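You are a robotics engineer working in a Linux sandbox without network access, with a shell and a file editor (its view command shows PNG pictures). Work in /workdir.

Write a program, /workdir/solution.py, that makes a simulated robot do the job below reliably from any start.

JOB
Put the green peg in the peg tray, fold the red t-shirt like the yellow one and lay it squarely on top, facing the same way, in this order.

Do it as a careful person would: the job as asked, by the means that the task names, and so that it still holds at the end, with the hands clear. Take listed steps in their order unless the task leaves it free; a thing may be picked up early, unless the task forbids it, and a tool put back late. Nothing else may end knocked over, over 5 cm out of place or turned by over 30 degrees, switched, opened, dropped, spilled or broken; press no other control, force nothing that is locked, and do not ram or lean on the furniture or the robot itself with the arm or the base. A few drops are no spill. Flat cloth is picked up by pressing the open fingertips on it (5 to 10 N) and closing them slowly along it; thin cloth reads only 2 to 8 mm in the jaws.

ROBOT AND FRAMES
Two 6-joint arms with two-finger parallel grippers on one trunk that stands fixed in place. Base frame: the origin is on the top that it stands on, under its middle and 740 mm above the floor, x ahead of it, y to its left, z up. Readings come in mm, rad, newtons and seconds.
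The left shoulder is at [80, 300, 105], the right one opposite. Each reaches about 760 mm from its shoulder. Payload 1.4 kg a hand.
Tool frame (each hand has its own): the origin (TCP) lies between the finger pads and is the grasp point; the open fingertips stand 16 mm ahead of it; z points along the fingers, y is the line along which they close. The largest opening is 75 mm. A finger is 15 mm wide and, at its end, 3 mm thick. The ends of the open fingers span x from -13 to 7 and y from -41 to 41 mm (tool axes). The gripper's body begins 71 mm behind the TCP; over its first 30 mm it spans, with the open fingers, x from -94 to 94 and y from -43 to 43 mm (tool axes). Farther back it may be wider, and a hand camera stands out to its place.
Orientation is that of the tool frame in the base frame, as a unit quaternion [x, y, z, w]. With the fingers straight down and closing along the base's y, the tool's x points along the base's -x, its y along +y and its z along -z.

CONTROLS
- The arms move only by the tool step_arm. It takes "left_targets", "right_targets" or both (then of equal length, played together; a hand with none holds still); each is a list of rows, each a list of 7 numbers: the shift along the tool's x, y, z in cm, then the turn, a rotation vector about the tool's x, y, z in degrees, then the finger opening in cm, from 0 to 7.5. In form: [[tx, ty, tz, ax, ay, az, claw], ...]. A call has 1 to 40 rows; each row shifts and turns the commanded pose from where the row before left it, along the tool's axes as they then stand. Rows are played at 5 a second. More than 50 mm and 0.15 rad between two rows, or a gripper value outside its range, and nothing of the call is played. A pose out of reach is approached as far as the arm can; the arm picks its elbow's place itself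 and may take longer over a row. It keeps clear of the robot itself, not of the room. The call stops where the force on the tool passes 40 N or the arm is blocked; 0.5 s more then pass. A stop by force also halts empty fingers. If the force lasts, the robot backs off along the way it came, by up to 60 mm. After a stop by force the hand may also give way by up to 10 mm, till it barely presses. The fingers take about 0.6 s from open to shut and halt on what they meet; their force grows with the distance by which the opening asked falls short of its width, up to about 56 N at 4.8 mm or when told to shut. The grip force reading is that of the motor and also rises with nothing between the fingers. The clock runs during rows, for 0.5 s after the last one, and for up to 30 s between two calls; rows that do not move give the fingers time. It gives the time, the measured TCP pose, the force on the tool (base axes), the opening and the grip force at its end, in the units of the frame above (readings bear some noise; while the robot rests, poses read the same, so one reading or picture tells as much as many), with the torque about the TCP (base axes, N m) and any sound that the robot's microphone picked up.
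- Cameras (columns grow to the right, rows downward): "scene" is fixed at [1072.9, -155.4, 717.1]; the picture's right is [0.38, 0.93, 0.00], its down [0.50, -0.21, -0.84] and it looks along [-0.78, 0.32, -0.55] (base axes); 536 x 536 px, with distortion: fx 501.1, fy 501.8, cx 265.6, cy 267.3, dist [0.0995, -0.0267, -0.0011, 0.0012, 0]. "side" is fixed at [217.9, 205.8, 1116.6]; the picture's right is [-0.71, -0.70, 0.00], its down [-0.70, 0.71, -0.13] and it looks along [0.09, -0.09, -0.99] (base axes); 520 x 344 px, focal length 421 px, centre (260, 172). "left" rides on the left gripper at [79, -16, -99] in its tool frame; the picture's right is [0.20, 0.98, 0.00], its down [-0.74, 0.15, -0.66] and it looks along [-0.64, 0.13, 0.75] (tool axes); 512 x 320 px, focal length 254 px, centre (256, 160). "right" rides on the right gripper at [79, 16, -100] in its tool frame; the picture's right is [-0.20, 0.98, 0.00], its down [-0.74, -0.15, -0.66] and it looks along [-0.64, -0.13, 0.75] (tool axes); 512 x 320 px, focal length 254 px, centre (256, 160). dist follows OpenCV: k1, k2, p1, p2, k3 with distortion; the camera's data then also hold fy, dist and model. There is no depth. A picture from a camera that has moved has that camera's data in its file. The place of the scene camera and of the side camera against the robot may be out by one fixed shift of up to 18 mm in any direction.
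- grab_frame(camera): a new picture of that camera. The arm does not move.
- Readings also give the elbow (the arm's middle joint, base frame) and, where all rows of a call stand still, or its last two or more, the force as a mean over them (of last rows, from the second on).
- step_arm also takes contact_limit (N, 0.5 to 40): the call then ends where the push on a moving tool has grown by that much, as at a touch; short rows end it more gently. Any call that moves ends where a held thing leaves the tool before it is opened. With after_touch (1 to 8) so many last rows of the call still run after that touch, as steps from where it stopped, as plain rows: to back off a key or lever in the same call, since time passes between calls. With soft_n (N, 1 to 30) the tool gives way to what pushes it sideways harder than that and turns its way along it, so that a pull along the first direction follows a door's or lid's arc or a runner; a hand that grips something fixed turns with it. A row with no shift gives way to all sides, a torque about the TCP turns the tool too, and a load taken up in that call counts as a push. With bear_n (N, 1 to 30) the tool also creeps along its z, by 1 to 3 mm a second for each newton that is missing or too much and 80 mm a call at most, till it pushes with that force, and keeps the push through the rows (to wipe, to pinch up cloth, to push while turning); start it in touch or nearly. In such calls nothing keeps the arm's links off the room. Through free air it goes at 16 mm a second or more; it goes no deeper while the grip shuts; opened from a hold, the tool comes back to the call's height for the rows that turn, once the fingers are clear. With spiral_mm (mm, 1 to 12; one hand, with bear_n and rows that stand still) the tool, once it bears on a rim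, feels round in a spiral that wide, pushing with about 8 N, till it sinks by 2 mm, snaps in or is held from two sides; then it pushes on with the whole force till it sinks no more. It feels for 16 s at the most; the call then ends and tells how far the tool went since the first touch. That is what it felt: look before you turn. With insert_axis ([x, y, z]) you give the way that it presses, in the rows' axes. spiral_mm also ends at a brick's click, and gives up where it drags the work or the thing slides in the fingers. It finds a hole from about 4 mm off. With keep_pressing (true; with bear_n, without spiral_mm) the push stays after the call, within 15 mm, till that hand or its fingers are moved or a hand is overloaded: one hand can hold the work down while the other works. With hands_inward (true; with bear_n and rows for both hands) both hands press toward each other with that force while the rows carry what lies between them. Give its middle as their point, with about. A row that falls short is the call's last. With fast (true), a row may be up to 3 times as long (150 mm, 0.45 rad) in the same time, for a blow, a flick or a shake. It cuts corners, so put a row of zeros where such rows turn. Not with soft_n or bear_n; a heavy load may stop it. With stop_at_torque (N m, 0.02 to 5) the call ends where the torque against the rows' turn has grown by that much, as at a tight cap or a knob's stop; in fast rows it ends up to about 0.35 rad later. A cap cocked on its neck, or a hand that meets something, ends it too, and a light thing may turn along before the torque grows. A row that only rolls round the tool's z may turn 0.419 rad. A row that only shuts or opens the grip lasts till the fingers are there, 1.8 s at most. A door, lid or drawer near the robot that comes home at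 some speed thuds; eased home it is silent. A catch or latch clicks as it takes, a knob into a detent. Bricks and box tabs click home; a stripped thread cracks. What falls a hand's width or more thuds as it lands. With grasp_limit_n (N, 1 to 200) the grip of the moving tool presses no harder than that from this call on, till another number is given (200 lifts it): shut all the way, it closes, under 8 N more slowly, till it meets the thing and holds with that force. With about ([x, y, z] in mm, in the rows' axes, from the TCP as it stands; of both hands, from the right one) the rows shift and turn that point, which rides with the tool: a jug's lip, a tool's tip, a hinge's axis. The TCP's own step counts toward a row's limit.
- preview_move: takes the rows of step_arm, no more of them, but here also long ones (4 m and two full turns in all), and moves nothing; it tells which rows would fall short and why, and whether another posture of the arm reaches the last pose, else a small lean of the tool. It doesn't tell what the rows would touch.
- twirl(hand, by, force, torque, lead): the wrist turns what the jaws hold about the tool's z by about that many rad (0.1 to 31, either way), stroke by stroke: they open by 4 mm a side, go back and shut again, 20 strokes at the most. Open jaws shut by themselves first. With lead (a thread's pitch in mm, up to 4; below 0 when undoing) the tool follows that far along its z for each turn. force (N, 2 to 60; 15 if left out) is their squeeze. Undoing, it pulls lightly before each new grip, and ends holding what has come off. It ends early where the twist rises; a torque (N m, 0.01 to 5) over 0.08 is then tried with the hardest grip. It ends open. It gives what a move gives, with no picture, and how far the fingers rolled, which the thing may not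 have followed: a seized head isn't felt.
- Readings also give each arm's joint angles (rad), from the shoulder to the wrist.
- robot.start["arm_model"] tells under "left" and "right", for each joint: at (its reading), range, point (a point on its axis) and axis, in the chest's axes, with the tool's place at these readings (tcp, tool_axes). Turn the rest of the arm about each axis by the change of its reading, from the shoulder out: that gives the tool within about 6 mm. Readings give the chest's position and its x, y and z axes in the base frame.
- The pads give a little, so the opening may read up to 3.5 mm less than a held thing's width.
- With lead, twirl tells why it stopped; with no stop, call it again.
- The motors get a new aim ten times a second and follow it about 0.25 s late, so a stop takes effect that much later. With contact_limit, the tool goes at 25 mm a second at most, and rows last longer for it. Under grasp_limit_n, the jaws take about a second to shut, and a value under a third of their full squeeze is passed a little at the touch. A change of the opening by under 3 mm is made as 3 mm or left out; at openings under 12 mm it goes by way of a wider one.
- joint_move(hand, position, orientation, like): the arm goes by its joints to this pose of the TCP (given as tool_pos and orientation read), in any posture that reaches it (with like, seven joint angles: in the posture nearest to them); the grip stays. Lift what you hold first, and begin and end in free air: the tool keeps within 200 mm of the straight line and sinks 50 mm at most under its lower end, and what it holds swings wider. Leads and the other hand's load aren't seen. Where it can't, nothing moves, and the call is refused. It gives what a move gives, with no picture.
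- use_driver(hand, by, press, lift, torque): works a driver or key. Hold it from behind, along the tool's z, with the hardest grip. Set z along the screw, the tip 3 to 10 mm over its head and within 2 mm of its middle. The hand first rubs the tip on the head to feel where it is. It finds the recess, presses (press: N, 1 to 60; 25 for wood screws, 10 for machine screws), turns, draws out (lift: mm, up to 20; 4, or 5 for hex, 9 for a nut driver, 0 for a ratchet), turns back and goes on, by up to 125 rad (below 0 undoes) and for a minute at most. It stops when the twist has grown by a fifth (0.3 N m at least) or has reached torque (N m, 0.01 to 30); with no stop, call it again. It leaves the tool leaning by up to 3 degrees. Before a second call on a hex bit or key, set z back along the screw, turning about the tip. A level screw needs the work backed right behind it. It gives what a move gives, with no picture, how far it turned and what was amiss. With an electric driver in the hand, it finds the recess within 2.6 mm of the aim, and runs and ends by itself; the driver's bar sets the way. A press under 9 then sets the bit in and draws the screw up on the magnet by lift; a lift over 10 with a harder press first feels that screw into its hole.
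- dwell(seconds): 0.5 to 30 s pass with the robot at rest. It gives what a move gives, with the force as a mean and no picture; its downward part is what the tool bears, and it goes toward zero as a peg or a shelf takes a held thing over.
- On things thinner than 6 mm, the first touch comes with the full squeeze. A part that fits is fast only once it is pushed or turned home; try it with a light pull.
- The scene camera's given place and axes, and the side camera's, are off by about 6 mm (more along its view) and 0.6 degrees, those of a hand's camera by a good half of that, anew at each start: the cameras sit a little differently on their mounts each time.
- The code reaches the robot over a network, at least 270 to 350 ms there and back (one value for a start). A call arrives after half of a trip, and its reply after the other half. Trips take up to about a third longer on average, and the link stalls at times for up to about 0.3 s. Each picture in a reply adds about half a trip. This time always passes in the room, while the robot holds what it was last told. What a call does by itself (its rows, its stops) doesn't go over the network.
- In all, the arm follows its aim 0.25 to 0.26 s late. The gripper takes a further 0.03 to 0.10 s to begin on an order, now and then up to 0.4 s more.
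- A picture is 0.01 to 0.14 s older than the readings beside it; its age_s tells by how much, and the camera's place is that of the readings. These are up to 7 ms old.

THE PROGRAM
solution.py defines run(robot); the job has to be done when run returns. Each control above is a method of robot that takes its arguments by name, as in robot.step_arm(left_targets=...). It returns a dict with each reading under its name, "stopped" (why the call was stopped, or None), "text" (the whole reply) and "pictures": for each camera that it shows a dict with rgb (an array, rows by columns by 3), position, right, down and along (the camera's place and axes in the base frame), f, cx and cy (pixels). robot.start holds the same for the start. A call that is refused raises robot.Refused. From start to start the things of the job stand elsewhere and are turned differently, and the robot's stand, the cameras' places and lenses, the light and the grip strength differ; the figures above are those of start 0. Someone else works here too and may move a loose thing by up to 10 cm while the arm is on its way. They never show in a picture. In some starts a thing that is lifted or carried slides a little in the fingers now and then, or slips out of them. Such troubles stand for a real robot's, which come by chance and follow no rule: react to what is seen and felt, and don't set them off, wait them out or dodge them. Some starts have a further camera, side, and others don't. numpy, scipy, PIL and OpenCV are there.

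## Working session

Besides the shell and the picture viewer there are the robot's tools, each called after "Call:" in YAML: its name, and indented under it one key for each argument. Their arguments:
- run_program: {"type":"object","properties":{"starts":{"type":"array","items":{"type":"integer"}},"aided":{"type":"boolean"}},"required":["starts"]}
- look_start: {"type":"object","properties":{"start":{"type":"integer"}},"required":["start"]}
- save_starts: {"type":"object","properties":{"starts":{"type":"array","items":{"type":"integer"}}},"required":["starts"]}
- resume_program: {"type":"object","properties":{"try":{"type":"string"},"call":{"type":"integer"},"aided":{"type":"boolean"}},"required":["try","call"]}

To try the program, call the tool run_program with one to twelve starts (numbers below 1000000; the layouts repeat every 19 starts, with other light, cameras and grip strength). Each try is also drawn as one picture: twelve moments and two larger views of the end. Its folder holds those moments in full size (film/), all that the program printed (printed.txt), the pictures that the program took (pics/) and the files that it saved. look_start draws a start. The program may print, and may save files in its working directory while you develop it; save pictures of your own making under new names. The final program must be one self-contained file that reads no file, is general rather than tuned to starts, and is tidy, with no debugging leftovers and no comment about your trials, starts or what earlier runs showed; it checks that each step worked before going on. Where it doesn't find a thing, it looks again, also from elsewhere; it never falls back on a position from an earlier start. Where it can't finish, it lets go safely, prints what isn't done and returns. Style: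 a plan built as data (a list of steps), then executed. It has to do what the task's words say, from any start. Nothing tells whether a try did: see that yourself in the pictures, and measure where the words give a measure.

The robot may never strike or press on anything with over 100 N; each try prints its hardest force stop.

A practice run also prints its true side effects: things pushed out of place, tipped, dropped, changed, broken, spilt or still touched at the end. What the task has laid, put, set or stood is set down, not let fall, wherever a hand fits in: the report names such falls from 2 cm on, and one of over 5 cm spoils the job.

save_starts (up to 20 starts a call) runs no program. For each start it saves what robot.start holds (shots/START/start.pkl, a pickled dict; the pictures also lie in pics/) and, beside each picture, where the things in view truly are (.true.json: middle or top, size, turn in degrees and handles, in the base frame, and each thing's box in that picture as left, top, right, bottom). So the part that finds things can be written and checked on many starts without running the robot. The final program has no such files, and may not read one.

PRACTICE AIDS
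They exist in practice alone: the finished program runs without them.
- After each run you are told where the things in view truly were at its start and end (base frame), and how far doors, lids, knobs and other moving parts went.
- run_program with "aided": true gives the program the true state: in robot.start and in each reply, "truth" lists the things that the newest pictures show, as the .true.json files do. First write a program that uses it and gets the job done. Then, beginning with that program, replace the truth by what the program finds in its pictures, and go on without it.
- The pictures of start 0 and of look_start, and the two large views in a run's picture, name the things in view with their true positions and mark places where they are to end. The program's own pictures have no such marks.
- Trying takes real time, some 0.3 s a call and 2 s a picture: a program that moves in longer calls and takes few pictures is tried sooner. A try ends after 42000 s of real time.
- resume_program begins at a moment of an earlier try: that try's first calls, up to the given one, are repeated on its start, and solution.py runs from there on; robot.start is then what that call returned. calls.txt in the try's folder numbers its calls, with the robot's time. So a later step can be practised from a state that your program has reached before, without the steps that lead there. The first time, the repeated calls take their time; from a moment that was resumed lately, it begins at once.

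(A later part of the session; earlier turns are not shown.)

View /workdir/dev/o1.png

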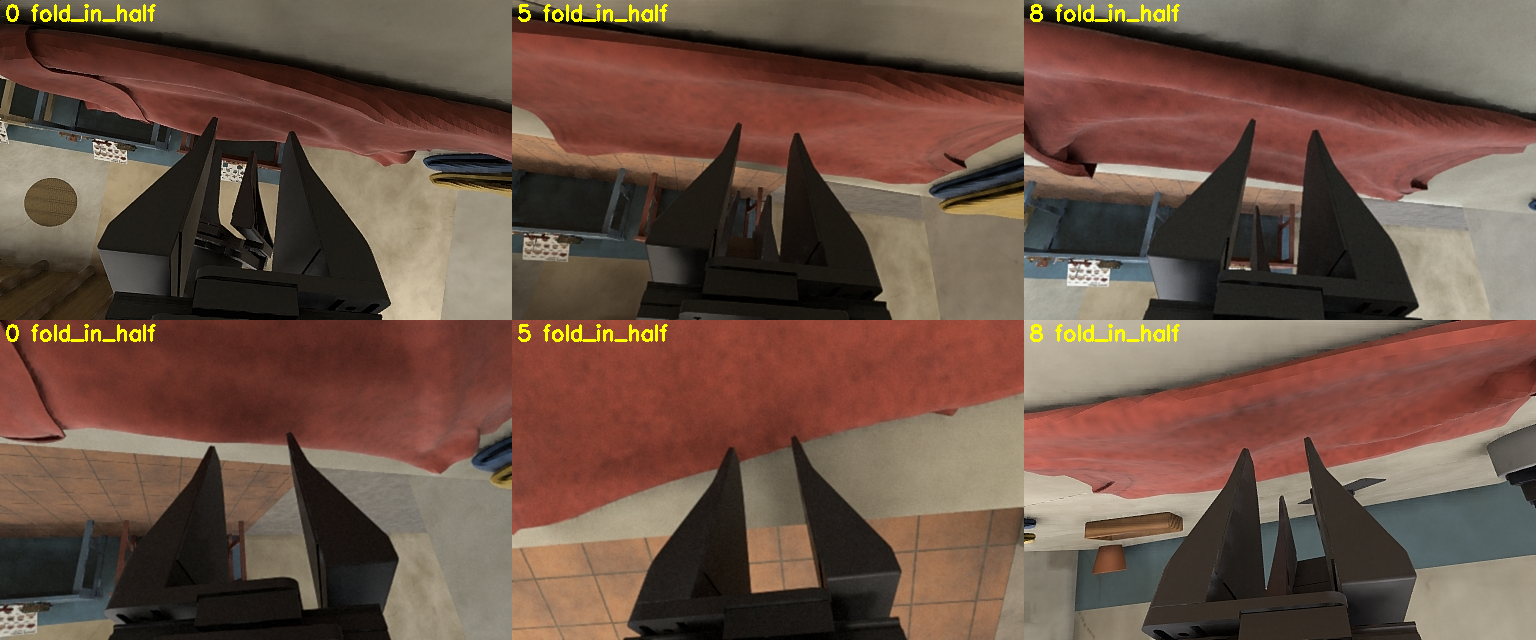

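```bash
cd /workdir; ls src dev; wc -l src/*
```

```text
dev:
balls.pkl
base.py
chk1.py
col.pkl
col.py
e1.py
e2.py
e3.py
e4.py
ed.py
fake.py
fake2.py
fit2.py
fit3.py
fit4.py
fitcol.py
fitj.py
kin.py
last.py
m_scene_0.png
m_scene_1.png
m_scene_2.png
m_side_0.png
m_side_1.png
m_side_2.png
mk.sh
mont.py
mot0.py
o.png
o1.png
o2.png
o5.png
opt0.py
ortho.py
pinchstats.py
r10.py
r11.py
r12.py
r13.py
rep.py
show.py
src_011
src_012
tips.py
tr.py
tr2.py
vt.py

src:
1_kin.py
2_arms.py
3_see.py
4_work.py
5_job.py
dbg.py
mk.sh
  191 src/1_kin.py
  157 src/2_arms.py
  195 src/3_see.py
  175 src/4_work.py
  221 src/5_job.py
   81 src/dbg.py
    2 src/mk.sh
 1022 total
```

```bash
cd /workdir; cat src/1_kin.py src/2_arms.py
```

```text
"""Put the green peg in its tray, then fold the red t-shirt and lay it on the pile.

Lengths are in mm.  All places are in the table's frame: the base frame turned so that ALONG runs
along the table's front edge, toward the pile, and INWARD away from that edge.  A hand's place is
that of its fingertips.
"""
import math
import re
from collections import namedtuple

import cv2
import numpy as np
from scipy import ndimage
from scipy.spatial.transform import Rotation

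# ---------------------------------------------------------------------------------- geometry

ALONG, INWARD, UP = np.eye(3)
FLAT = np.array([1.0, 1.0, 0.0])


def at(x, y, z=0.0):
    return np.array([x, y, z], float)


def length(vector):
    return float(np.linalg.norm(vector))


def unit(vector):
    return vector / max(length(vector), 1e-9)


def toward(angle):
    return at(math.cos(angle), math.sin(angle))


def bearing(vector):
    return math.atan2(vector[1], vector[0])


def left_of(vector):
    return at(-vector[1], vector[0])


def turned(angle):
    return np.column_stack([toward(angle), left_of(toward(angle)), UP])


def wrapped(angle, period=2 * math.pi):
    return (angle + period / 2) % period - period / 2


# -------------------------------------------------------------------------------- kinematics

HANDS = ("left", "right")
MOUNT_ANGLE = math.pi / 4
TO_TABLE = turned(-MOUNT_ANGLE)
FOOT = {"left": TO_TABLE @ at(60, 300), "right": TO_TABLE @ at(60, -300)}
POLE = unit(TO_TABLE @ at(-0.28, 0, 1))
TIP = at(-3, 0, 16)
SHOULDER_OUT, SHOULDER_UP, UPPER_ARM, FOREARM, FOREARM_BEND = 20.0, 105.0, 264.0, 252.2, 0.2402
WRIST, HAND, CRANK = 74.0, 166.3 + TIP[2], 44.0 + TIP[0]
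LOW = np.array([-2.5 - MOUNT_ANGLE, -1.53, 0.30, -1.535, -1.535, -2.059])
HIGH = np.array([2.5 - MOUNT_ANGLE, 2.05, 3.05, 1.535, 1.535, 2.059])
PARKED = {"left": np.array([0.55, -0.55, 1.9, 1.0, 0, 0]), "right": np.array([-1.45, -0.45, 1.8, 1.0, 0, 0])}

# Balls that cover a hand (tool axes) and, after them, the links behind it.
HAND_BALLS = np.array([[79, 0, -99], [30, 0, -120], [-44, 0, -105], [-70, 0, -88], [-20, 0, -45], [-44, 0, -166]]) - TIP
RADII = np.array([24, 18, 50, 40, 28, 45, 40, 48, 40, 42, 45, 55, 45.0])


def chain(hand, joints):
    """Fingertip places, tool axes and covering balls for rows of (pan, shoulder, elbow, pitch, yaw, roll)."""
    pan, lift, bend, pitch, yaw, roll = np.atleast_2d(joints).T[:, :, None]
    out, side = np.cos(pan) * ALONG + np.sin(pan) * INWARD, np.cos(pan) * INWARD - np.sin(pan) * ALONG

    def ray(angle):
        return np.sin(angle) * out + np.cos(angle) * UP

    shoulder = FOOT[hand] + SHOULDER_UP * UP + SHOULDER_OUT * out
    elbow = shoulder + UPPER_ARM * ray(lift)
    wrist = elbow + FOREARM * ray(lift + bend - FOREARM_BEND)
    link, belly = ray(lift + bend + pitch), ray(lift + bend + pitch + math.pi / 2)
    knuckle = wrist + WRIST * link
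    z, flank = np.cos(yaw) * link + np.sin(yaw) * side, np.cos(yaw) * side - np.sin(yaw) * link
    x, y = np.cos(roll) * belly + np.sin(roll) * flank, np.cos(roll) * flank - np.sin(roll) * belly
    tips, axes = knuckle + HAND * z + CRANK * x, np.stack([x, y, z], 2)
    links = [knuckle - 55 * belly, wrist, wrist - 35 * belly, (2 * wrist + elbow) / 3, (wrist + 2 * elbow) / 3,
             elbow, (elbow + shoulder) / 2]
    balls = np.concatenate([tips[:, None] + np.einsum("nij,kj->nki", axes, HAND_BALLS), np.stack(links, 1)], 1)
    return tips, axes, balls


def pose_of(hand, joints):
    tips, axes, _ = chain(hand, joints)
    return tips[0], axes[0]


def reach_with(hand, tip, wrists):
    """Joints that bring the fingertips to tip with each row of (slope, yaw, roll), and the spans they need."""
    slope, yaw, roll = wrists.T
    ahead = WRIST + HAND * np.cos(yaw) - CRANK * np.sin(roll) * np.sin(yaw)
    aside = HAND * np.sin(yaw) + CRANK * np.sin(roll) * np.cos(yaw)
    offset = (tip - FOOT[hand]) * FLAT
    swing = np.arcsin(np.clip(aside / max(length(offset), 1.0), -0.99, 0.99))
    out = length(offset) * np.cos(swing) - SHOULDER_OUT - ahead * np.sin(slope) - CRANK * np.cos(roll) * np.cos(slope)
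    up = tip[2] - SHOULDER_UP - ahead * np.cos(slope) + CRANK * np.cos(roll) * np.sin(slope)
    span = np.hypot(out, up)
    cosine = np.clip((span ** 2 - UPPER_ARM ** 2 - FOREARM ** 2) / (2 * UPPER_ARM * FOREARM), -0.999, 0.9999)
    bend = np.arccos(cosine) + FOREARM_BEND
    lift = np.arctan2(out, up) - np.arctan2(FOREARM * np.sqrt(1 - cosine ** 2), UPPER_ARM + FOREARM * cosine)
    return np.stack([bearing(offset) - swing, lift, bend, slope - lift - bend, yaw, roll], 1), span


def joints_for(hand, tip, axes):
    x, _, z = axes.T
    out = unit((tip - HAND * z - CRANK * x - FOOT[hand]) * FLAT)
    slope = wrapped(math.atan2(z @ out, z[2]) - 2.5) + 2.5
    belly = math.cos(slope) * out - math.sin(slope) * UP
    yaw = math.asin(np.clip(z @ left_of(out), -1, 1))
    roll = math.atan2(x @ np.cross(z, belly), x @ belly)
    return reach_with(hand, tip, np.array([[slope, yaw, roll]]))[0][0]


# A hand's goal: where its fingertips go, and wishes (line in the tool, its direction, weight) for its attitude.
Goal = namedtuple("Goal", "tip wishes")
CLOSING, FINGERS = np.eye(3)[1:]


def gripping(tip, closing, pointing=-UP):
    """The goal with the fingers pointing that way and both fingertips level on the line of closing."""
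    return Goal(tip, [(CLOSING, closing, at(4, 4, 30)), (FINGERS, unit(pointing), 2.0)])


def strain(hand, goal, wrists, boxes):
    """How far each candidate wrist misses the wishes, the joint ranges and the room it needs; and its balls."""
    joints, span = reach_with(hand, goal.tip, wrists)
    _, axes, balls = chain(hand, joints)
    near = balls[:, :9]
    terms = [weight * (axes @ line - direction) for line, direction, weight in goal.wishes]
    terms.append(0.6 * np.maximum(0, span - 498)[:, None])
    terms.append(60 * np.maximum(0, np.maximum(LOW + 0.1 - joints, joints - HIGH + 0.1)))
    girth = np.interp(balls[:, :, 2], (130, 190), (78, 62))
    overlaps = [RADII + 5 - balls[:, :, 2], RADII + girth - np.linalg.norm(np.cross(balls, POLE), axis=2)]
    for other, foot in FOOT.items():
        count, room = (6, 80) if other == hand else (9, 70)
        overlaps.append(RADII[:count] + room - np.linalg.norm((balls[:, :count] - foot) * FLAT, axis=2))
    for box in boxes:
        outside = np.abs((near - box.centre * FLAT) @ turned(box.angle)) - at(*np.divide(box.size, 2), box.centre[2])
        overlaps.append(RADII[:9] + 5 - np.linalg.norm(np.maximum(0, outside), axis=2))
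    return np.concatenate(terms + [0.3 * np.maximum(0, overlap) for overlap in overlaps], 1), balls


def solve(goals, start, boxes, idle=None, keep=0.25):
    """The posture near start that best meets the hands' goals, and its remaining strain."""
    first = np.concatenate([[start[hand][1:4].sum(), *start[hand][4:]] for hand in goals])
    count = len(first)
    resting = [chain(hand, joints)[2] for hand, joints in (idle or {}).items()]

    def residuals(wrists):
        terms, bodies = [keep * (wrists - first)], list(resting)
        for index, (hand, goal) in enumerate(goals.items()):
            term, balls = strain(hand, goal, wrists[:, 3 * index:3 * index + 3], boxes)
            terms.append(term)
            bodies.append(balls)
        if len(bodies) == 2:
            gaps = np.linalg.norm(bodies[0][:, :, None] - bodies[1][:, None], axis=3) - RADII[:, None] - RADII
            terms.append(0.15 * np.maximum(0, 35 - gaps).reshape(len(wrists), -1))
        return np.concatenate(terms, 1)

    wrists, probes = first, np.vstack([np.zeros(count), 1e-5 * np.eye(count)])
    for _ in range(30):
        rows = residuals(wrists + probes)
        slopes = (rows[1:] - rows[0]) / 1e-5
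        step = -np.linalg.solve(slopes @ slopes.T + 0.3 * np.eye(count), slopes @ rows[0])
        trials = wrists + np.outer([0, 1, 0.5, 0.25, 0.1, 0.03], step * min(1, 0.5 / (np.abs(step).max() + 1e-9)))
        costs = (residuals(trials) ** 2).sum(1)
        wrists = trials[costs.argmin()]
        if costs.min() > costs[0] - 1e-3:
            break
    posture = {hand: reach_with(hand, goal.tip, wrists[None, 3 * index:3 * index + 3])[0][0]
               for index, (hand, goal) in enumerate(goals.items())}
    return posture, float((residuals(wrists[None])[0, count:] ** 2).sum())


def solve_afresh(hand, goal, boxes):
    """One arm's best joints for a goal, from whichever way round the wrist gets there."""
    slope = 2.9 - max(0.0, goal.tip[2] - 100) / 250
    seeds = reach_with(hand, goal.tip, np.array([[slope, 0, roll] for roll in (-1.4, 0, 1.4)]))[0]
    return min((solve({hand: goal}, {hand: seed}, boxes, keep=0.02) for seed in seeds), key=lambda found: found[1])


# ------------------------------------------------------------------------------------ motion

FRICTION = np.radians([0.45, 0.8, 0.9, 2.2, 2.0, 1.3])
SAG = np.radians([0, 0.3, -0.2, 0.6, 0, 0])
STIFFNESS = 1000.0 * np.array([80, 80, 80, 10, 10, 10])
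FULL_STEP, FULL_TURN, MOST_ROWS = 46.0, 0.14, 40
CLEAR_HEIGHT, HOLDING = 115.0, 0.7

# A stretch of motion: postures to pass, the finger opening at its end, and the longest step of a row.
Leg = namedtuple("Leg", "postures opening step rows", defaults=(FULL_STEP, 1))


class Setback(Exception):
    """A step did not go as planned; the scene has to be looked at again."""


def pressing(posture, force):
    """The aim at which the soft joints make the fingertips bear straight down with force."""
    aims = {}
    for hand, joints in posture.items():
        heights = chain(hand, joints + np.vstack([np.zeros(6), 1e-4 * np.eye(6)]))[0][:, 2]
        aims[hand] = joints - force * (heights[1:] - heights[0]) / 1e-4 / STIFFNESS
    return aims


def paced(aims, leg):
    """Poses along the joint aims, for each hand, spaced evenly and no farther apart than the leg allows."""
    knots = np.arange(len(aims))
    fine = np.linspace(0, knots[-1], 16 * knots[-1] + 1)

    def between(hand, places):
        joints = np.array([aim[hand] for aim in aims])
        return chain(hand, np.stack([np.interp(places, knots, column) for column in joints.T], 1))[:2]

    effort = np.full(len(fine) - 1, 1e-6)
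    for hand in aims[0]:
        tips, axes = between(hand, fine)
        turns = np.arccos(np.clip((np.einsum("nij,nij->n", axes[1:], axes[:-1]) - 1) / 2, -1, 1))
        shifts = np.linalg.norm(np.diff(tips, axis=0), axis=1)
        effort = np.maximum(effort, np.maximum(shifts / leg.step, turns / (FULL_TURN * max(1, leg.step / FULL_STEP))))
    total = np.concatenate([[0], np.cumsum(effort)])
    marks = np.linspace(0, total[-1], max(math.ceil(total[-1]), leg.rows) + 1)[1:]
    return {hand: list(zip(*between(hand, np.interp(marks, total, fine)))) for hand in aims[0]}


def rejoining(pose, step):
    """Two steps that lead from a pose to one of a path."""
    turn = Rotation.from_matrix(pose[1].T @ step[1]).as_rotvec()
    return [(pose[0] + part * (step[0] - pose[0]), pose[1] @ Rotation.from_rotvec(part * turn).as_matrix(), step[2])
            for part in (1 / 3, 2 / 3)]


class Arms:
    """Plans and plays the arms' moves, aiming each joint ahead by what its friction holds back."""

    def __init__(self, robot):
        self.robot, self.reading, self.boxes = robot, robot.start, []
        self.aim = {hand: self.pose(hand) for hand in HANDS}
        self.claw = {hand: min(75.0, self.opening(hand)) for hand in HANDS}
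        self.lead = {hand: np.array([FRICTION - SAG, -FRICTION - SAG]) for hand in HANDS}

    def pose(self, hand):
        axes = TO_TABLE @ Rotation.from_quat(self.reading[hand + "_orientation"]).as_matrix()
        return TO_TABLE @ self.reading[hand + "_tool_pos"] + axes @ TIP, axes

    def opening(self, hand):
        return self.reading[hand + "_opening"]

    def posture(self, hands=HANDS):
        return {hand: joints_for(hand, *self.pose(hand)) for hand in hands}

    def through(self, posture, stations, idle=None):
        """The postures that meet each station's goals in turn, from posture on, and their mean strain."""
        if idle is None:
            idle = self.posture([hand for hand in HANDS if hand not in posture])
        postures, total = [], 0.0
        for goals in stations:
            posture, cost = solve(goals, posture, self.boxes, idle)
            postures.append(posture)
            total += cost
        return postures, total / len(stations)

    def shifted(self, posture, shift):
        """The posture with the fingertips moved by shift (one for all, or one a hand) in the same attitude."""
        goals = {}
        for hand, joints in posture.items():
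            tip, axes = pose_of(hand, joints)
            goals[hand] = Goal(tip + (shift[hand] if isinstance(shift, dict) else shift),
                               [(CLOSING, axes[:, 1], at(8, 8, 30)), (FINGERS, axes[:, 2], 4.0)])
        return self.through(posture, [goals])[0][0]

    def raised(self, posture, height=CLEAR_HEIGHT):
        return self.shifted(posture, {hand: UP * max(0.0, height - pose_of(hand, joints)[0][2])
                                      for hand, joints in posture.items()})

    def travel(self, posture, opening):
        """Go to posture from above, over everything on the table."""
        way = [self.raised(self.posture(posture)), self.raised(posture), self.shifted(posture, 12 * UP)]
        self.move([Leg(way[:1], None), Leg(way[1:], opening), Leg([posture], opening, 12)], learn=True)

    def park(self):
        if any(np.abs(joints - PARKED[hand]).max() > 0.15 for hand, joints in self.posture().items()):
            self.move([Leg([self.raised(self.posture()), PARKED], None)])

    def move(self, legs, learn=False, **options):
        """Play the legs; with learn, note how far the joints trail their aims at the end."""
        hands = list(legs[0].postures[0])
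        posture = self.posture(hands)
        aims = [{hand: joints_for(hand, *self.aim[hand]) for hand in hands}]
        lead = {hand: aims[0][hand] - posture[hand] for hand in hands}
        run_up = {hand: np.zeros(6) for hand in hands}
        claw, paths = dict(self.claw), {hand: [] for hand in hands}
        for leg in legs:
            aims = aims[-1:]
            for following in leg.postures:
                for hand in hands:
                    change = following[hand] - posture[hand]
                    run_up[hand] = change + np.where(change * run_up[hand] >= 0, run_up[hand], 0)
                    lead[hand] = np.select([change > 0.002, change < -0.002], self.lead[hand], lead[hand])
                posture = following
                aims.append({hand: np.clip(posture[hand] + lead[hand], LOW + 0.01, HIGH - 0.01) for hand in hands})
            for hand, poses in paced(aims, leg).items():
                openings = np.linspace(claw[hand], claw[hand] if leg.opening is None else leg.opening, len(poses) + 1)
                paths[hand] += [(*pose, opening) for pose, opening in zip(poses, openings[1:])]
                claw[hand] = openings[-1]
        self.play(paths, fast=any(leg.step > FULL_STEP for leg in legs), **options)
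        for hand, joints in self.posture(hands if learn else []).items():
            for known, moved in zip(self.lead[hand], (run_up[hand] > 0.03, run_up[hand] < -0.03)):
                known[moved] += 0.6 * np.clip(aims[-1][hand] - joints - known, -FRICTION, FRICTION)[moved]

    def rows(self, hand, path):
        rows = []
        for tip, axes, opening in path:
            last_tip, last_axes = self.aim[hand]
            shift = last_axes.T @ (tip - axes @ TIP - last_tip) + TIP
            turn = Rotation.from_matrix(last_axes.T @ axes).as_rotvec(degrees=True)
            rows.append([*(shift / 10).tolist(), *turn.tolist(), float(opening) / 10])
            self.aim[hand], self.claw[hand] = (tip, axes), opening
        return rows

    def play(self, paths, **options):
        """Play each hand's poses; a thing that only shifts in the fingers does not end them."""
        while any(paths.values()):
            rows = {hand + "_targets": self.rows(hand, path[:MOST_ROWS]) for hand, path in paths.items()}
            self.reading = self.robot.step_arm(**rows, **options)
            stopped, done = self.reading["stopped"], MOST_ROWS
            if stopped or "out of reach" in self.reading["text"]:
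                self.aim.update({hand: self.pose(hand) for hand in paths})
                shifted = re.search(r"row (\d+).*left the tool", stopped or "")
                if not shifted or min(map(self.opening, paths)) < HOLDING:
                    raise Setback(stopped or "a pose was out of reach")
                done = int(shifted[1]) - 1
            paths = {hand: path[done:] for hand, path in paths.items()}
            if stopped:
                paths = {hand: rejoining(self.aim[hand], path[0]) + path for hand, path in paths.items()}
```

```bash
cd /workdir; cat src/3_see.py
```

```text
# ------------------------------------------------------------------------------------ vision

CELL, GRID_CORNER, GRID_SHAPE = 2.0, at(-230, -500), (390, 620)

# Colours as (least hue, greatest hue, least saturation), measured against the bare table.
HUES = {"red": (-35, 25, 0.27), "brown": (22, 62, 0.17), "yellow": (58, 100, 0.21), "green": (100, 178, 0.13),
        "blue": (190, 280, 0.17)}
TRAY_COLOURS = ("brown", "blue", "green")

# A rectangular thing: the middle of its top, the bearing of its length, and (length, width).
Box = namedtuple("Box", "centre angle size")


def cell_of(point):
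    return np.round((point - GRID_CORNER)[..., :2] / CELL).astype(int)


def place_of(cells):
    return GRID_CORNER + CELL * np.asarray(cells, float) @ np.eye(2, 3)


GRID = place_of(np.dstack(np.indices(GRID_SHAPE)[::-1]))


def window(field, point, half):
    """The part of a map that lies within half cells of point; zero beyond the map."""
    column, row = cell_of(point)
    return cv2.warpAffine(field, np.float32([[1, 0, half - column], [0, 1, half - row]]), (2 * half + 1,) * 2)


class View:
    """A picture, with what is needed to lay it out as a map of the table."""

    def __init__(self, camera, picture, arms, white=np.array([0.06, 0.16, 5.0]), shift=0.0):
        self.picture = picture
        self.position = TO_TABLE @ picture["position"] + shift
        self.axes = TO_TABLE @ np.column_stack([picture[name] for name in ("right", "down", "along")])
        logs = np.log(cv2.GaussianBlur(np.float32(picture["rgb"]), (0, 0), 0.7) + 4)
        self.tones = np.dstack([logs[..., 0] - logs[..., 1], logs[..., 1] - logs[..., 2], logs.mean(2)])
        self.clear = self.unhidden(camera, arms)
        self.white = self.table_tone(white)

    def pixels(self, points):
        x, y, depth = np.moveaxis((points - self.position) @ self.axes, -1, 0)
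        x, y = x / np.maximum(depth, 1), y / np.maximum(depth, 1)
        if "dist" in self.picture:
            k1, k2, p1, p2, k3 = self.picture["dist"]
            square = np.minimum(x * x + y * y, 1.5)
            gain = 1 + square * (k1 + square * (k2 + square * k3))
            x, y = (x * gain + 2 * p1 * x * y + p2 * (square + 2 * x * x),
                    y * gain + 2 * p2 * x * y + p1 * (square + 2 * y * y))
        focal = self.picture["f"]
        pixels = np.stack([self.picture["cx"] + focal * x, self.picture["cy"] + self.picture.get("fy", focal) * y], -1)
        return np.where(depth[..., None] > 1, np.clip(pixels - 0.5, -5000, 5000), -5000).astype(np.float32)

    def unhidden(self, camera, arms):
        """Which pixels the robot itself does not cover."""
        clear = np.ones(self.tones.shape[:2], np.uint8)
        balls = [(height * POLE, 45 if height < 40 else 16) for height in range(20, 900, 20)]
        for hand, joints in arms.posture().items():
            tip, axes = arms.pose(hand)
            if hand == camera:
                gap = arms.opening(hand) / 2
                solids = [[(x, side * y, z) for z, xs, ys in ((3, (-13, 13), (gap - 3, gap + 7)),
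                                                              (-40, (-20, 22), (gap - 3, gap + 22)),
                                                              (-75, (-20, 22), (gap - 3, gap + 27)))
                           for x in xs for y in ys] for side in (-1, 1)]
                solids.append([(x, y, z) for x in (-60, 14) for y in (-52, 52) for z in (-70, -95)])
                for solid in solids:
                    cv2.fillConvexPoly(clear, cv2.convexHull(np.int32(self.pixels(tip + solid @ axes.T))), 0)
            else:
                balls += list(zip(chain(hand, joints)[2][0], RADII))
                balls += [(tip + axes @ at(0, side * arms.opening(hand) / 2, -20), 20) for side in (-1, 1)]
            balls += [(FOOT[hand] + height * UP, 55) for height in (30, 100, 170)]
        rows, columns = np.indices(clear.shape)[:, 1::3, 1::3]
        rays = np.dstack([columns - self.picture["cx"], rows - self.picture["cy"], np.full(rows.shape, self.picture["f"])])
        rays = rays @ self.axes.T / np.linalg.norm(rays, axis=2, keepdims=True)
        centres, radii = (np.array(column) for column in zip(*balls))
        tangents = np.sqrt(np.maximum(1, ((centres - self.position) ** 2).sum(1) - (radii + 12) ** 2))
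        free = np.uint8((rays @ (centres - self.position).T < tangents).all(2))
        return clear * cv2.resize(free, clear.shape[::-1], interpolation=cv2.INTER_NEAREST)

    def sample(self, height):
        """The tones on the level plane at height, and where they are known."""
        pixels = self.pixels(GRID + height * UP)
        return cv2.remap(self.tones, pixels, None, cv2.INTER_LINEAR), cv2.remap(self.clear, pixels, None, cv2.INTER_NEAREST)

    def table_tone(self, usual):
        """The tone of the bare table, or the usual one where too little of it shows."""
        tones, known = self.sample(0)
        pale = tones[(known > 0) & (np.abs(tones[..., 0]) < 0.25) & (np.abs(tones[..., 1] - 0.12) < 0.32)
                     & (np.abs(GRID[..., 1] + 80) < 250)]
        return np.median(pale[pale[:, 2] >= np.median(pale[:, 2])], 0) if len(pale) > 400 else usual

    def map(self, colours, height):
        """Evidence for the colours on the plane at height: 1 where seen, -1 where not, 0 where unknown."""
        tones, known = self.sample(height)
        a, b, _ = np.moveaxis(tones - self.white, -1, 0)
        hue, saturation = (np.degrees(np.arctan2(b, a)) + 60) % 360 - 60, np.hypot(a, b)
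        strength = np.max([saturation / least * ((hue > low) & (hue < high))
                           for low, high, least in map(HUES.get, colours)], 0)
        return np.float32(np.clip(4 * (strength - 1), -1, 1) * known)

    def front_edge(self):
        """How far inward the table's front edge lies: where the bare top ends."""
        tones, known = self.sample(0)
        a, b, light = np.moveaxis(tones - self.white, -1, 0)
        bare = known * np.where((np.hypot(a, b) < 0.1) & (light > -0.45), 1.0, -1.0)
        rise = np.cumsum(bare[:, np.abs(GRID[0, :, 0] - 300) < 450].sum(1))
        sharpness = rise[20:] - 2 * rise[10:-10] + rise[:-20]
        return GRID[10 + sharpness[:GRID_SHAPE[0] // 3].argmax(), 0, 1] + CELL / 2


def agreement(field, pattern, slack):
    """The shift of pattern, from the middle of field, at which both agree best, and how well (-1 to 1)."""
    overlap = cv2.matchTemplate(np.abs(field), np.abs(pattern), cv2.TM_CCORR)
    scores = cv2.matchTemplate(field, pattern, cv2.TM_CCORR) / (overlap + 0.05 * np.abs(pattern).sum() + 1e-6)
    shifts = CELL * (np.dstack(np.indices(scores.shape)[::-1]) - len(scores) // 2)
    best = np.unravel_index((scores - 0.02 * (shifts ** 2).sum(2) / slack ** 2).argmax(), scores.shape)
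    return at(*shifts[best]), float(scores[best])


def fit_shape(field, corners, centre, angles, reach, slack=60.0, margin=12.0):
    """Where near centre, and at which of the angles, a polygon best matches a map; and how well."""
    half = int((np.linalg.norm(corners, axis=1).max() + margin) / CELL) + 2
    part, best = window(field, centre, half + int(reach / CELL)), None
    for angle in angles:
        inside = np.zeros((2 * half + 1,) * 2, np.uint8)
        cv2.fillPoly(inside, [np.int32(16 * (corners @ turned(angle)[:2, :2].T / CELL + half))], 1, shift=4)
        depth = ndimage.distance_transform_edt(inside) * CELL
        around = ndimage.distance_transform_edt(1 - inside) * CELL <= margin
        pattern = np.where(inside, np.where(depth <= margin, 1.0, 0.15), -1.0 * around)
        shift, score = agreement(part, np.float32(pattern), slack)
        if best is None or score > best[2]:
            best = (place_of(cell_of(centre)) + shift + centre[2] * UP, angle, score)
    return best


def corners_of(size):
    return np.array([[1, 1], [-1, 1], [-1, -1], [1, -1]]) * np.divide(size, 2)


def blobs(field, least_area):
    """The outlines of the patches in a map, largest first; hidden cells count as the nearest known ones."""
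    gap, nearest = ndimage.distance_transform_edt(field == 0, return_indices=True)
    mask = np.uint8((field[tuple(nearest)] > 0) & (gap < 25))
    mask = cv2.morphologyEx(cv2.morphologyEx(mask, cv2.MORPH_CLOSE, np.ones((3, 3))), cv2.MORPH_OPEN, np.ones((3, 3)))
    contours = sorted(cv2.findContours(mask, cv2.RETR_EXTERNAL, cv2.CHAIN_APPROX_NONE)[0], key=cv2.contourArea, reverse=True)
    return [evenly(place_of(contour[:, 0])) for contour in contours if cv2.contourArea(contour) * CELL ** 2 >= least_area]


def evenly(outline):
    """The closed outline, smoothed, with one point to a millimetre; it runs clockwise."""
    outline = ndimage.uniform_filter1d(outline, 3, axis=0, mode="wrap")
    arcs = np.concatenate([[0], np.cumsum(np.linalg.norm(outline - np.roll(outline, -1, 0), axis=1))])
    return np.column_stack([np.interp(np.arange(arcs[-1]), arcs[:-1], column, period=arcs[-1]) for column in outline.T])


def stretch(outline, point, start, end):
    """The part of an outline from start to end millimetres on from point, which count clockwise."""
    nearest = np.linalg.norm(outline - point, axis=1).argmin()
    return outline[(nearest + np.arange(start, end, np.sign(end - start))) % len(outline)]


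def line_through(points):
    """A point on the line that most of the points lie on, and its direction from the first to the last."""
    dx, dy, x, y = cv2.fitLine(np.float32(points[:, :2]), cv2.DIST_L1, 0, 0.01, 0.01).ravel()
    return at(x, y), at(dx, dy) * np.sign(at(dx, dy) @ (points[-1] - points[0]) or 1)


def crossing(outline, point, direction):
    """Where the line from point in a direction last leaves an outline."""
    aside = np.abs((outline - point) @ left_of(direction))
    return point + direction * ((outline[aside < aside.min() + 3] - point) @ direction).max()


def box_round(outline, height=0.0):
    centre, size, degrees = cv2.minAreaRect(np.float32(outline[:, :2]))
    angle = math.radians(degrees) + (math.pi / 2 if size[1] > size[0] else 0)
    return Box(at(*centre, height), wrapped(angle, math.pi), (max(size), min(size)))


def farthest(outline, direction):
    """The end of an outline in a direction."""
    extent = outline @ unit(direction)
    ends = outline[extent > extent.max() - 3]
    return ends[np.linalg.norm(ends - outline[extent.argmax()], axis=1) < 25].mean(0)


def inward_at(outline, point, radius=45):
    """The direction from a point on an outline into the shape."""
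    near = stretch(outline, point, -radius, radius)
    return unit(6 * left_of(unit(near[0] - near[-1])) + near.mean(0) - point)
```

```bash
cd /workdir; cat src/4_work.py
```

```text
# ------------------------------------------------------------------------- looking and taking

HOVER, PRESS = 42.0, 6.0
PEG_TOP, TRAY_TOP, PILE_TOP, PILE_RIM = 16.0, 30.0, 42.0, 33.0

# Where the fingers go down: their middle, the line along which they close, their opening, how far the hand moves
# while they close, so that one finger can stay where it is, and the way they point.
Pinch = namedtuple("Pinch", "point closing opening sweep pointing", defaults=(np.zeros(3), -UP))

# A place for each hand, with the turn since the pinch and the way the fingers point.  With a hinge, the hand may
# only swing about that line of the cloth.
Station = namedtuple("Station", "places turn pointing hinge", defaults=(0.0, -UP, None))


def attitude(closing, pointing):
    tilt = np.cross(-UP, unit(pointing))
    upright = np.column_stack([left_of(closing), closing, -UP])
    return Rotation.from_rotvec(unit(tilt) * math.asin(min(1.0, length(tilt)))).as_matrix() @ upright


def goal_at(station, hand, pinch, miss):
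    turn = turned(station.turn)
    wishes = list(zip(np.eye(3), attitude(turn @ pinch.closing, station.pointing).T, (1, 1, 1.5)))
    if station.hinge is not None:
        wishes.append((station.hinge @ attitude(pinch.closing, pinch.pointing), turn @ station.hinge, 12))
    return Goal(station.places[hand] + miss, wishes)


class Bench:
    """The robot at its table: looks at it, and takes hold of things where the hand cameras see them."""

    def __init__(self, robot):
        self.robot, self.arms = robot, Arms(robot)
        self.whites = {camera: View(camera, picture, self.arms).white
                       for camera, picture in robot.start["pictures"].items()}
        self.offset, self.views, self.edge = np.zeros(3), [], None
        self.misses = {hand: np.zeros(3) for hand in HANDS}
        self.pinches, self.posture, self.pending = {}, {}, []

    def grab(self, camera):
        picture = self.robot.grab_frame(camera=camera)["pictures"][camera]
        view = View(camera, picture, self.arms, self.whites[camera], self.offset * (camera == "side"))
        self.whites[camera] = view.white
        return view

    def look(self):
        self.arms.park()
        self.views = [self.grab("side")]
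        self.edge = self.views[0].front_edge()

    def map(self, colours, height, views=None):
        """The map from the first of the views that sees each cell; only what is on the table counts."""
        field = np.zeros(GRID_SHAPE, np.float32)
        for view in views or self.views:
            field = np.where(field == 0, view.map(colours, height), field)
        return np.where(GRID[..., 1] < self.edge - (20 if views else 0), np.float32(0 if views else -1), field)

    def find_box(self, colours, height, sizes):
        """The patch of these colours whose length and width lie within sizes."""
        field = self.map(colours, height)
        for outline in blobs(field, 0.5 * sizes[0][0] * sizes[1][0]):
            box = box_round(outline, height)
            if all(low <= side <= high for side, (low, high) in zip(box.size, sizes)):
                centre, angle, _ = fit_shape(field, corners_of(box.size), box.centre,
                                             box.angle + np.radians(np.arange(-6, 7, 1.5)), 10)
                return Box(centre, angle, box.size)
        raise Setback("nothing %s of the right size is in view" % colours[0])

    def find_again(self, view, colours, box, slack=25.0):
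        """The box as a hand camera sees it from close by."""
        centre, angle, score = fit_shape(self.map(colours, box.centre[2], [view]), corners_of(box.size), box.centre,
                                         box.angle + np.radians(np.arange(-12, 13, 2)), 50, slack)
        if score < 0.5:
            raise Setback("the %s thing is not where it was" % colours[0])
        return Box(centre, angle, box.size)

    def cloth(self, height=3.0):
        outlines = blobs(self.map(["red"], height), 8000)
        if not outlines:
            raise Setback("the red t-shirt is not in view")
        return outlines[0]

    def miss(self, hand, point, height, colour="red"):
        """How far from its place in the overview the hand's camera sees the cloth around point."""
        half, reach, view = 70, 22, self.grab(hand)
        known = CELL * np.round(self.misses[hand] / CELL)
        seen = window(self.map([colour], height, [view]), point + known, half)
        spread = cv2.getGaussianKernel(2 * half + 1, 50 / CELL)
        shift, score = agreement(window(self.map([colour], height), point, half + reach),
                                 np.float32(seen * (spread @ spread.T)), 18.0)
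        if score < 0.6:
            raise Setback("the cloth is not where it was")
        ray = point - view.position
        doubt = 1 / (1 + (1.3 * ray[2] / length(ray * FLAT)) ** 4)
        return known - shift + doubt * (shift @ unit(ray * FLAT)) * unit(ray * FLAT)

    def stance(self, pinches, route=()):
        """The posture for the pinches, and the pinches with each hand the way round that also suits the route."""
        goals, posture, chosen = {}, {}, {}
        stations = [station for leg in route for station in leg.postures]
        for hand, pinch in pinches.items():
            options = []
            for option in (pinch, pinch._replace(closing=-pinch.closing)):
                goal = gripping(option.point, option.closing, option.pointing)
                found, cost = solve_afresh(hand, goal, self.arms.boxes)
                if stations:
                    cost += 2 * self.arms.through(found, [{hand: goal_at(one, hand, option, 0)} for one in stations], {})[1]
                options.append((cost + 0.1 * found[hand][5] ** 2, goal, found[hand], option))
            _, goals[hand], posture[hand], chosen[hand] = min(options, key=lambda option: option[0])
        return self.arms.through(posture, [goals] * 2)[0][-1], chosen

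    def line_up(self, posture, opening, height, colour="red"):
        """Hover over the posture's places and find by how much each hand has to shift to be over them."""
        arms, points = self.arms, {hand: pose_of(hand, joints)[0] for hand, joints in posture.items()}
        arms.travel(arms.shifted(posture, {hand: self.misses[hand] + HOVER * UP for hand in posture}), opening)
        self.misses.update({hand: self.miss(hand, point, height, colour) for hand, point in points.items()})
        return arms.shifted(posture, self.misses)

    def settle(self, posture, opening):
        """Bring the fingertips to just over the posture, correcting for where the joints come to rest."""
        arms = self.arms
        for height in (30, 20):
            arms.move([Leg([arms.shifted(posture, height * UP)], opening, 12)], learn=True)
            if all(length((arms.pose(hand)[0] - pose_of(hand, joints)[0]) * FLAT) < 3 for hand, joints in posture.items()):
                break

    def take(self, pinches, route, height=3.0):
        """Pinch the cloth so that it can be led along the route."""
        arms, opening = self.arms, max(pinch.opening for pinch in pinches.values())
        posture, self.pinches = self.stance(pinches, route)
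        posture = self.line_up(posture, opening, height)
        closed = arms.shifted(posture, {hand: pinch.sweep for hand, pinch in pinches.items()})
        self.settle(posture, opening)
        arms.move([Leg([arms.shifted(posture, 8 * UP)], opening, 14), Leg([posture], opening, 9),
                   Leg([pressing(posture, PRESS)], opening, 16), Leg([pressing(closed, PRESS + 0.5)], 0, rows=4)])
        if min(map(arms.opening, pinches)) < HOLDING:
            raise Setback("the fingers closed on nothing")
        self.posture = closed
        self.pending = [Leg([arms.shifted(closed, 10 * UP)], 0)]

    def lead(self, route):
        """Take the hands along the route's stations."""
        legs, self.pending = self.pending, []
        for leg in route:
            stations = [{hand: goal_at(station, hand, pinch, self.misses[hand]) for hand, pinch in self.pinches.items()}
                        for station in leg.postures]
            legs.append(leg._replace(postures=self.arms.through(self.posture, stations)[0]))
            self.posture = legs[-1].postures[-1]
        self.arms.move(legs)
        if route[-1].opening == 0 and min(map(self.arms.opening, self.pinches)) < HOLDING:
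            raise Setback("the cloth slipped from the fingers")

    def release(self, last, brush=np.zeros(3), opening=40):
        """Open the fingers at the last station, moving along brush, and lift them away."""
        middle = sum(last.places.values()) / len(last.places)

        def moved(shift, apart=0):
            return [last._replace(places={hand: place + shift + unit(place - middle) * max(0, apart - length(place - middle))
                                          for hand, place in last.places.items()})]

        self.lead([Leg(moved(0.4 * brush + UP), opening, rows=2), Leg(moved(brush + 14 * UP), opening, 25),
                   Leg(moved(1.2 * brush + 45 * UP) + moved(1.3 * brush + 100 * UP, 120), opening)])

    def carry(self, pinches, route, brush=np.zeros(3), opening=40, height=3.0):
        self.take(pinches, route, height)
        self.lead(route)
        self.release(route[-1].postures[-1], brush, opening)

    def let_go(self):
        """Open the hands where they are, low enough that nothing falls, and clear them."""
        arms = self.arms
        posture = arms.posture()
        arms.move([Leg([arms.shifted(posture, 2 * UP)], 40, rows=3), Leg([arms.raised(posture)], 40, 30)])
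```

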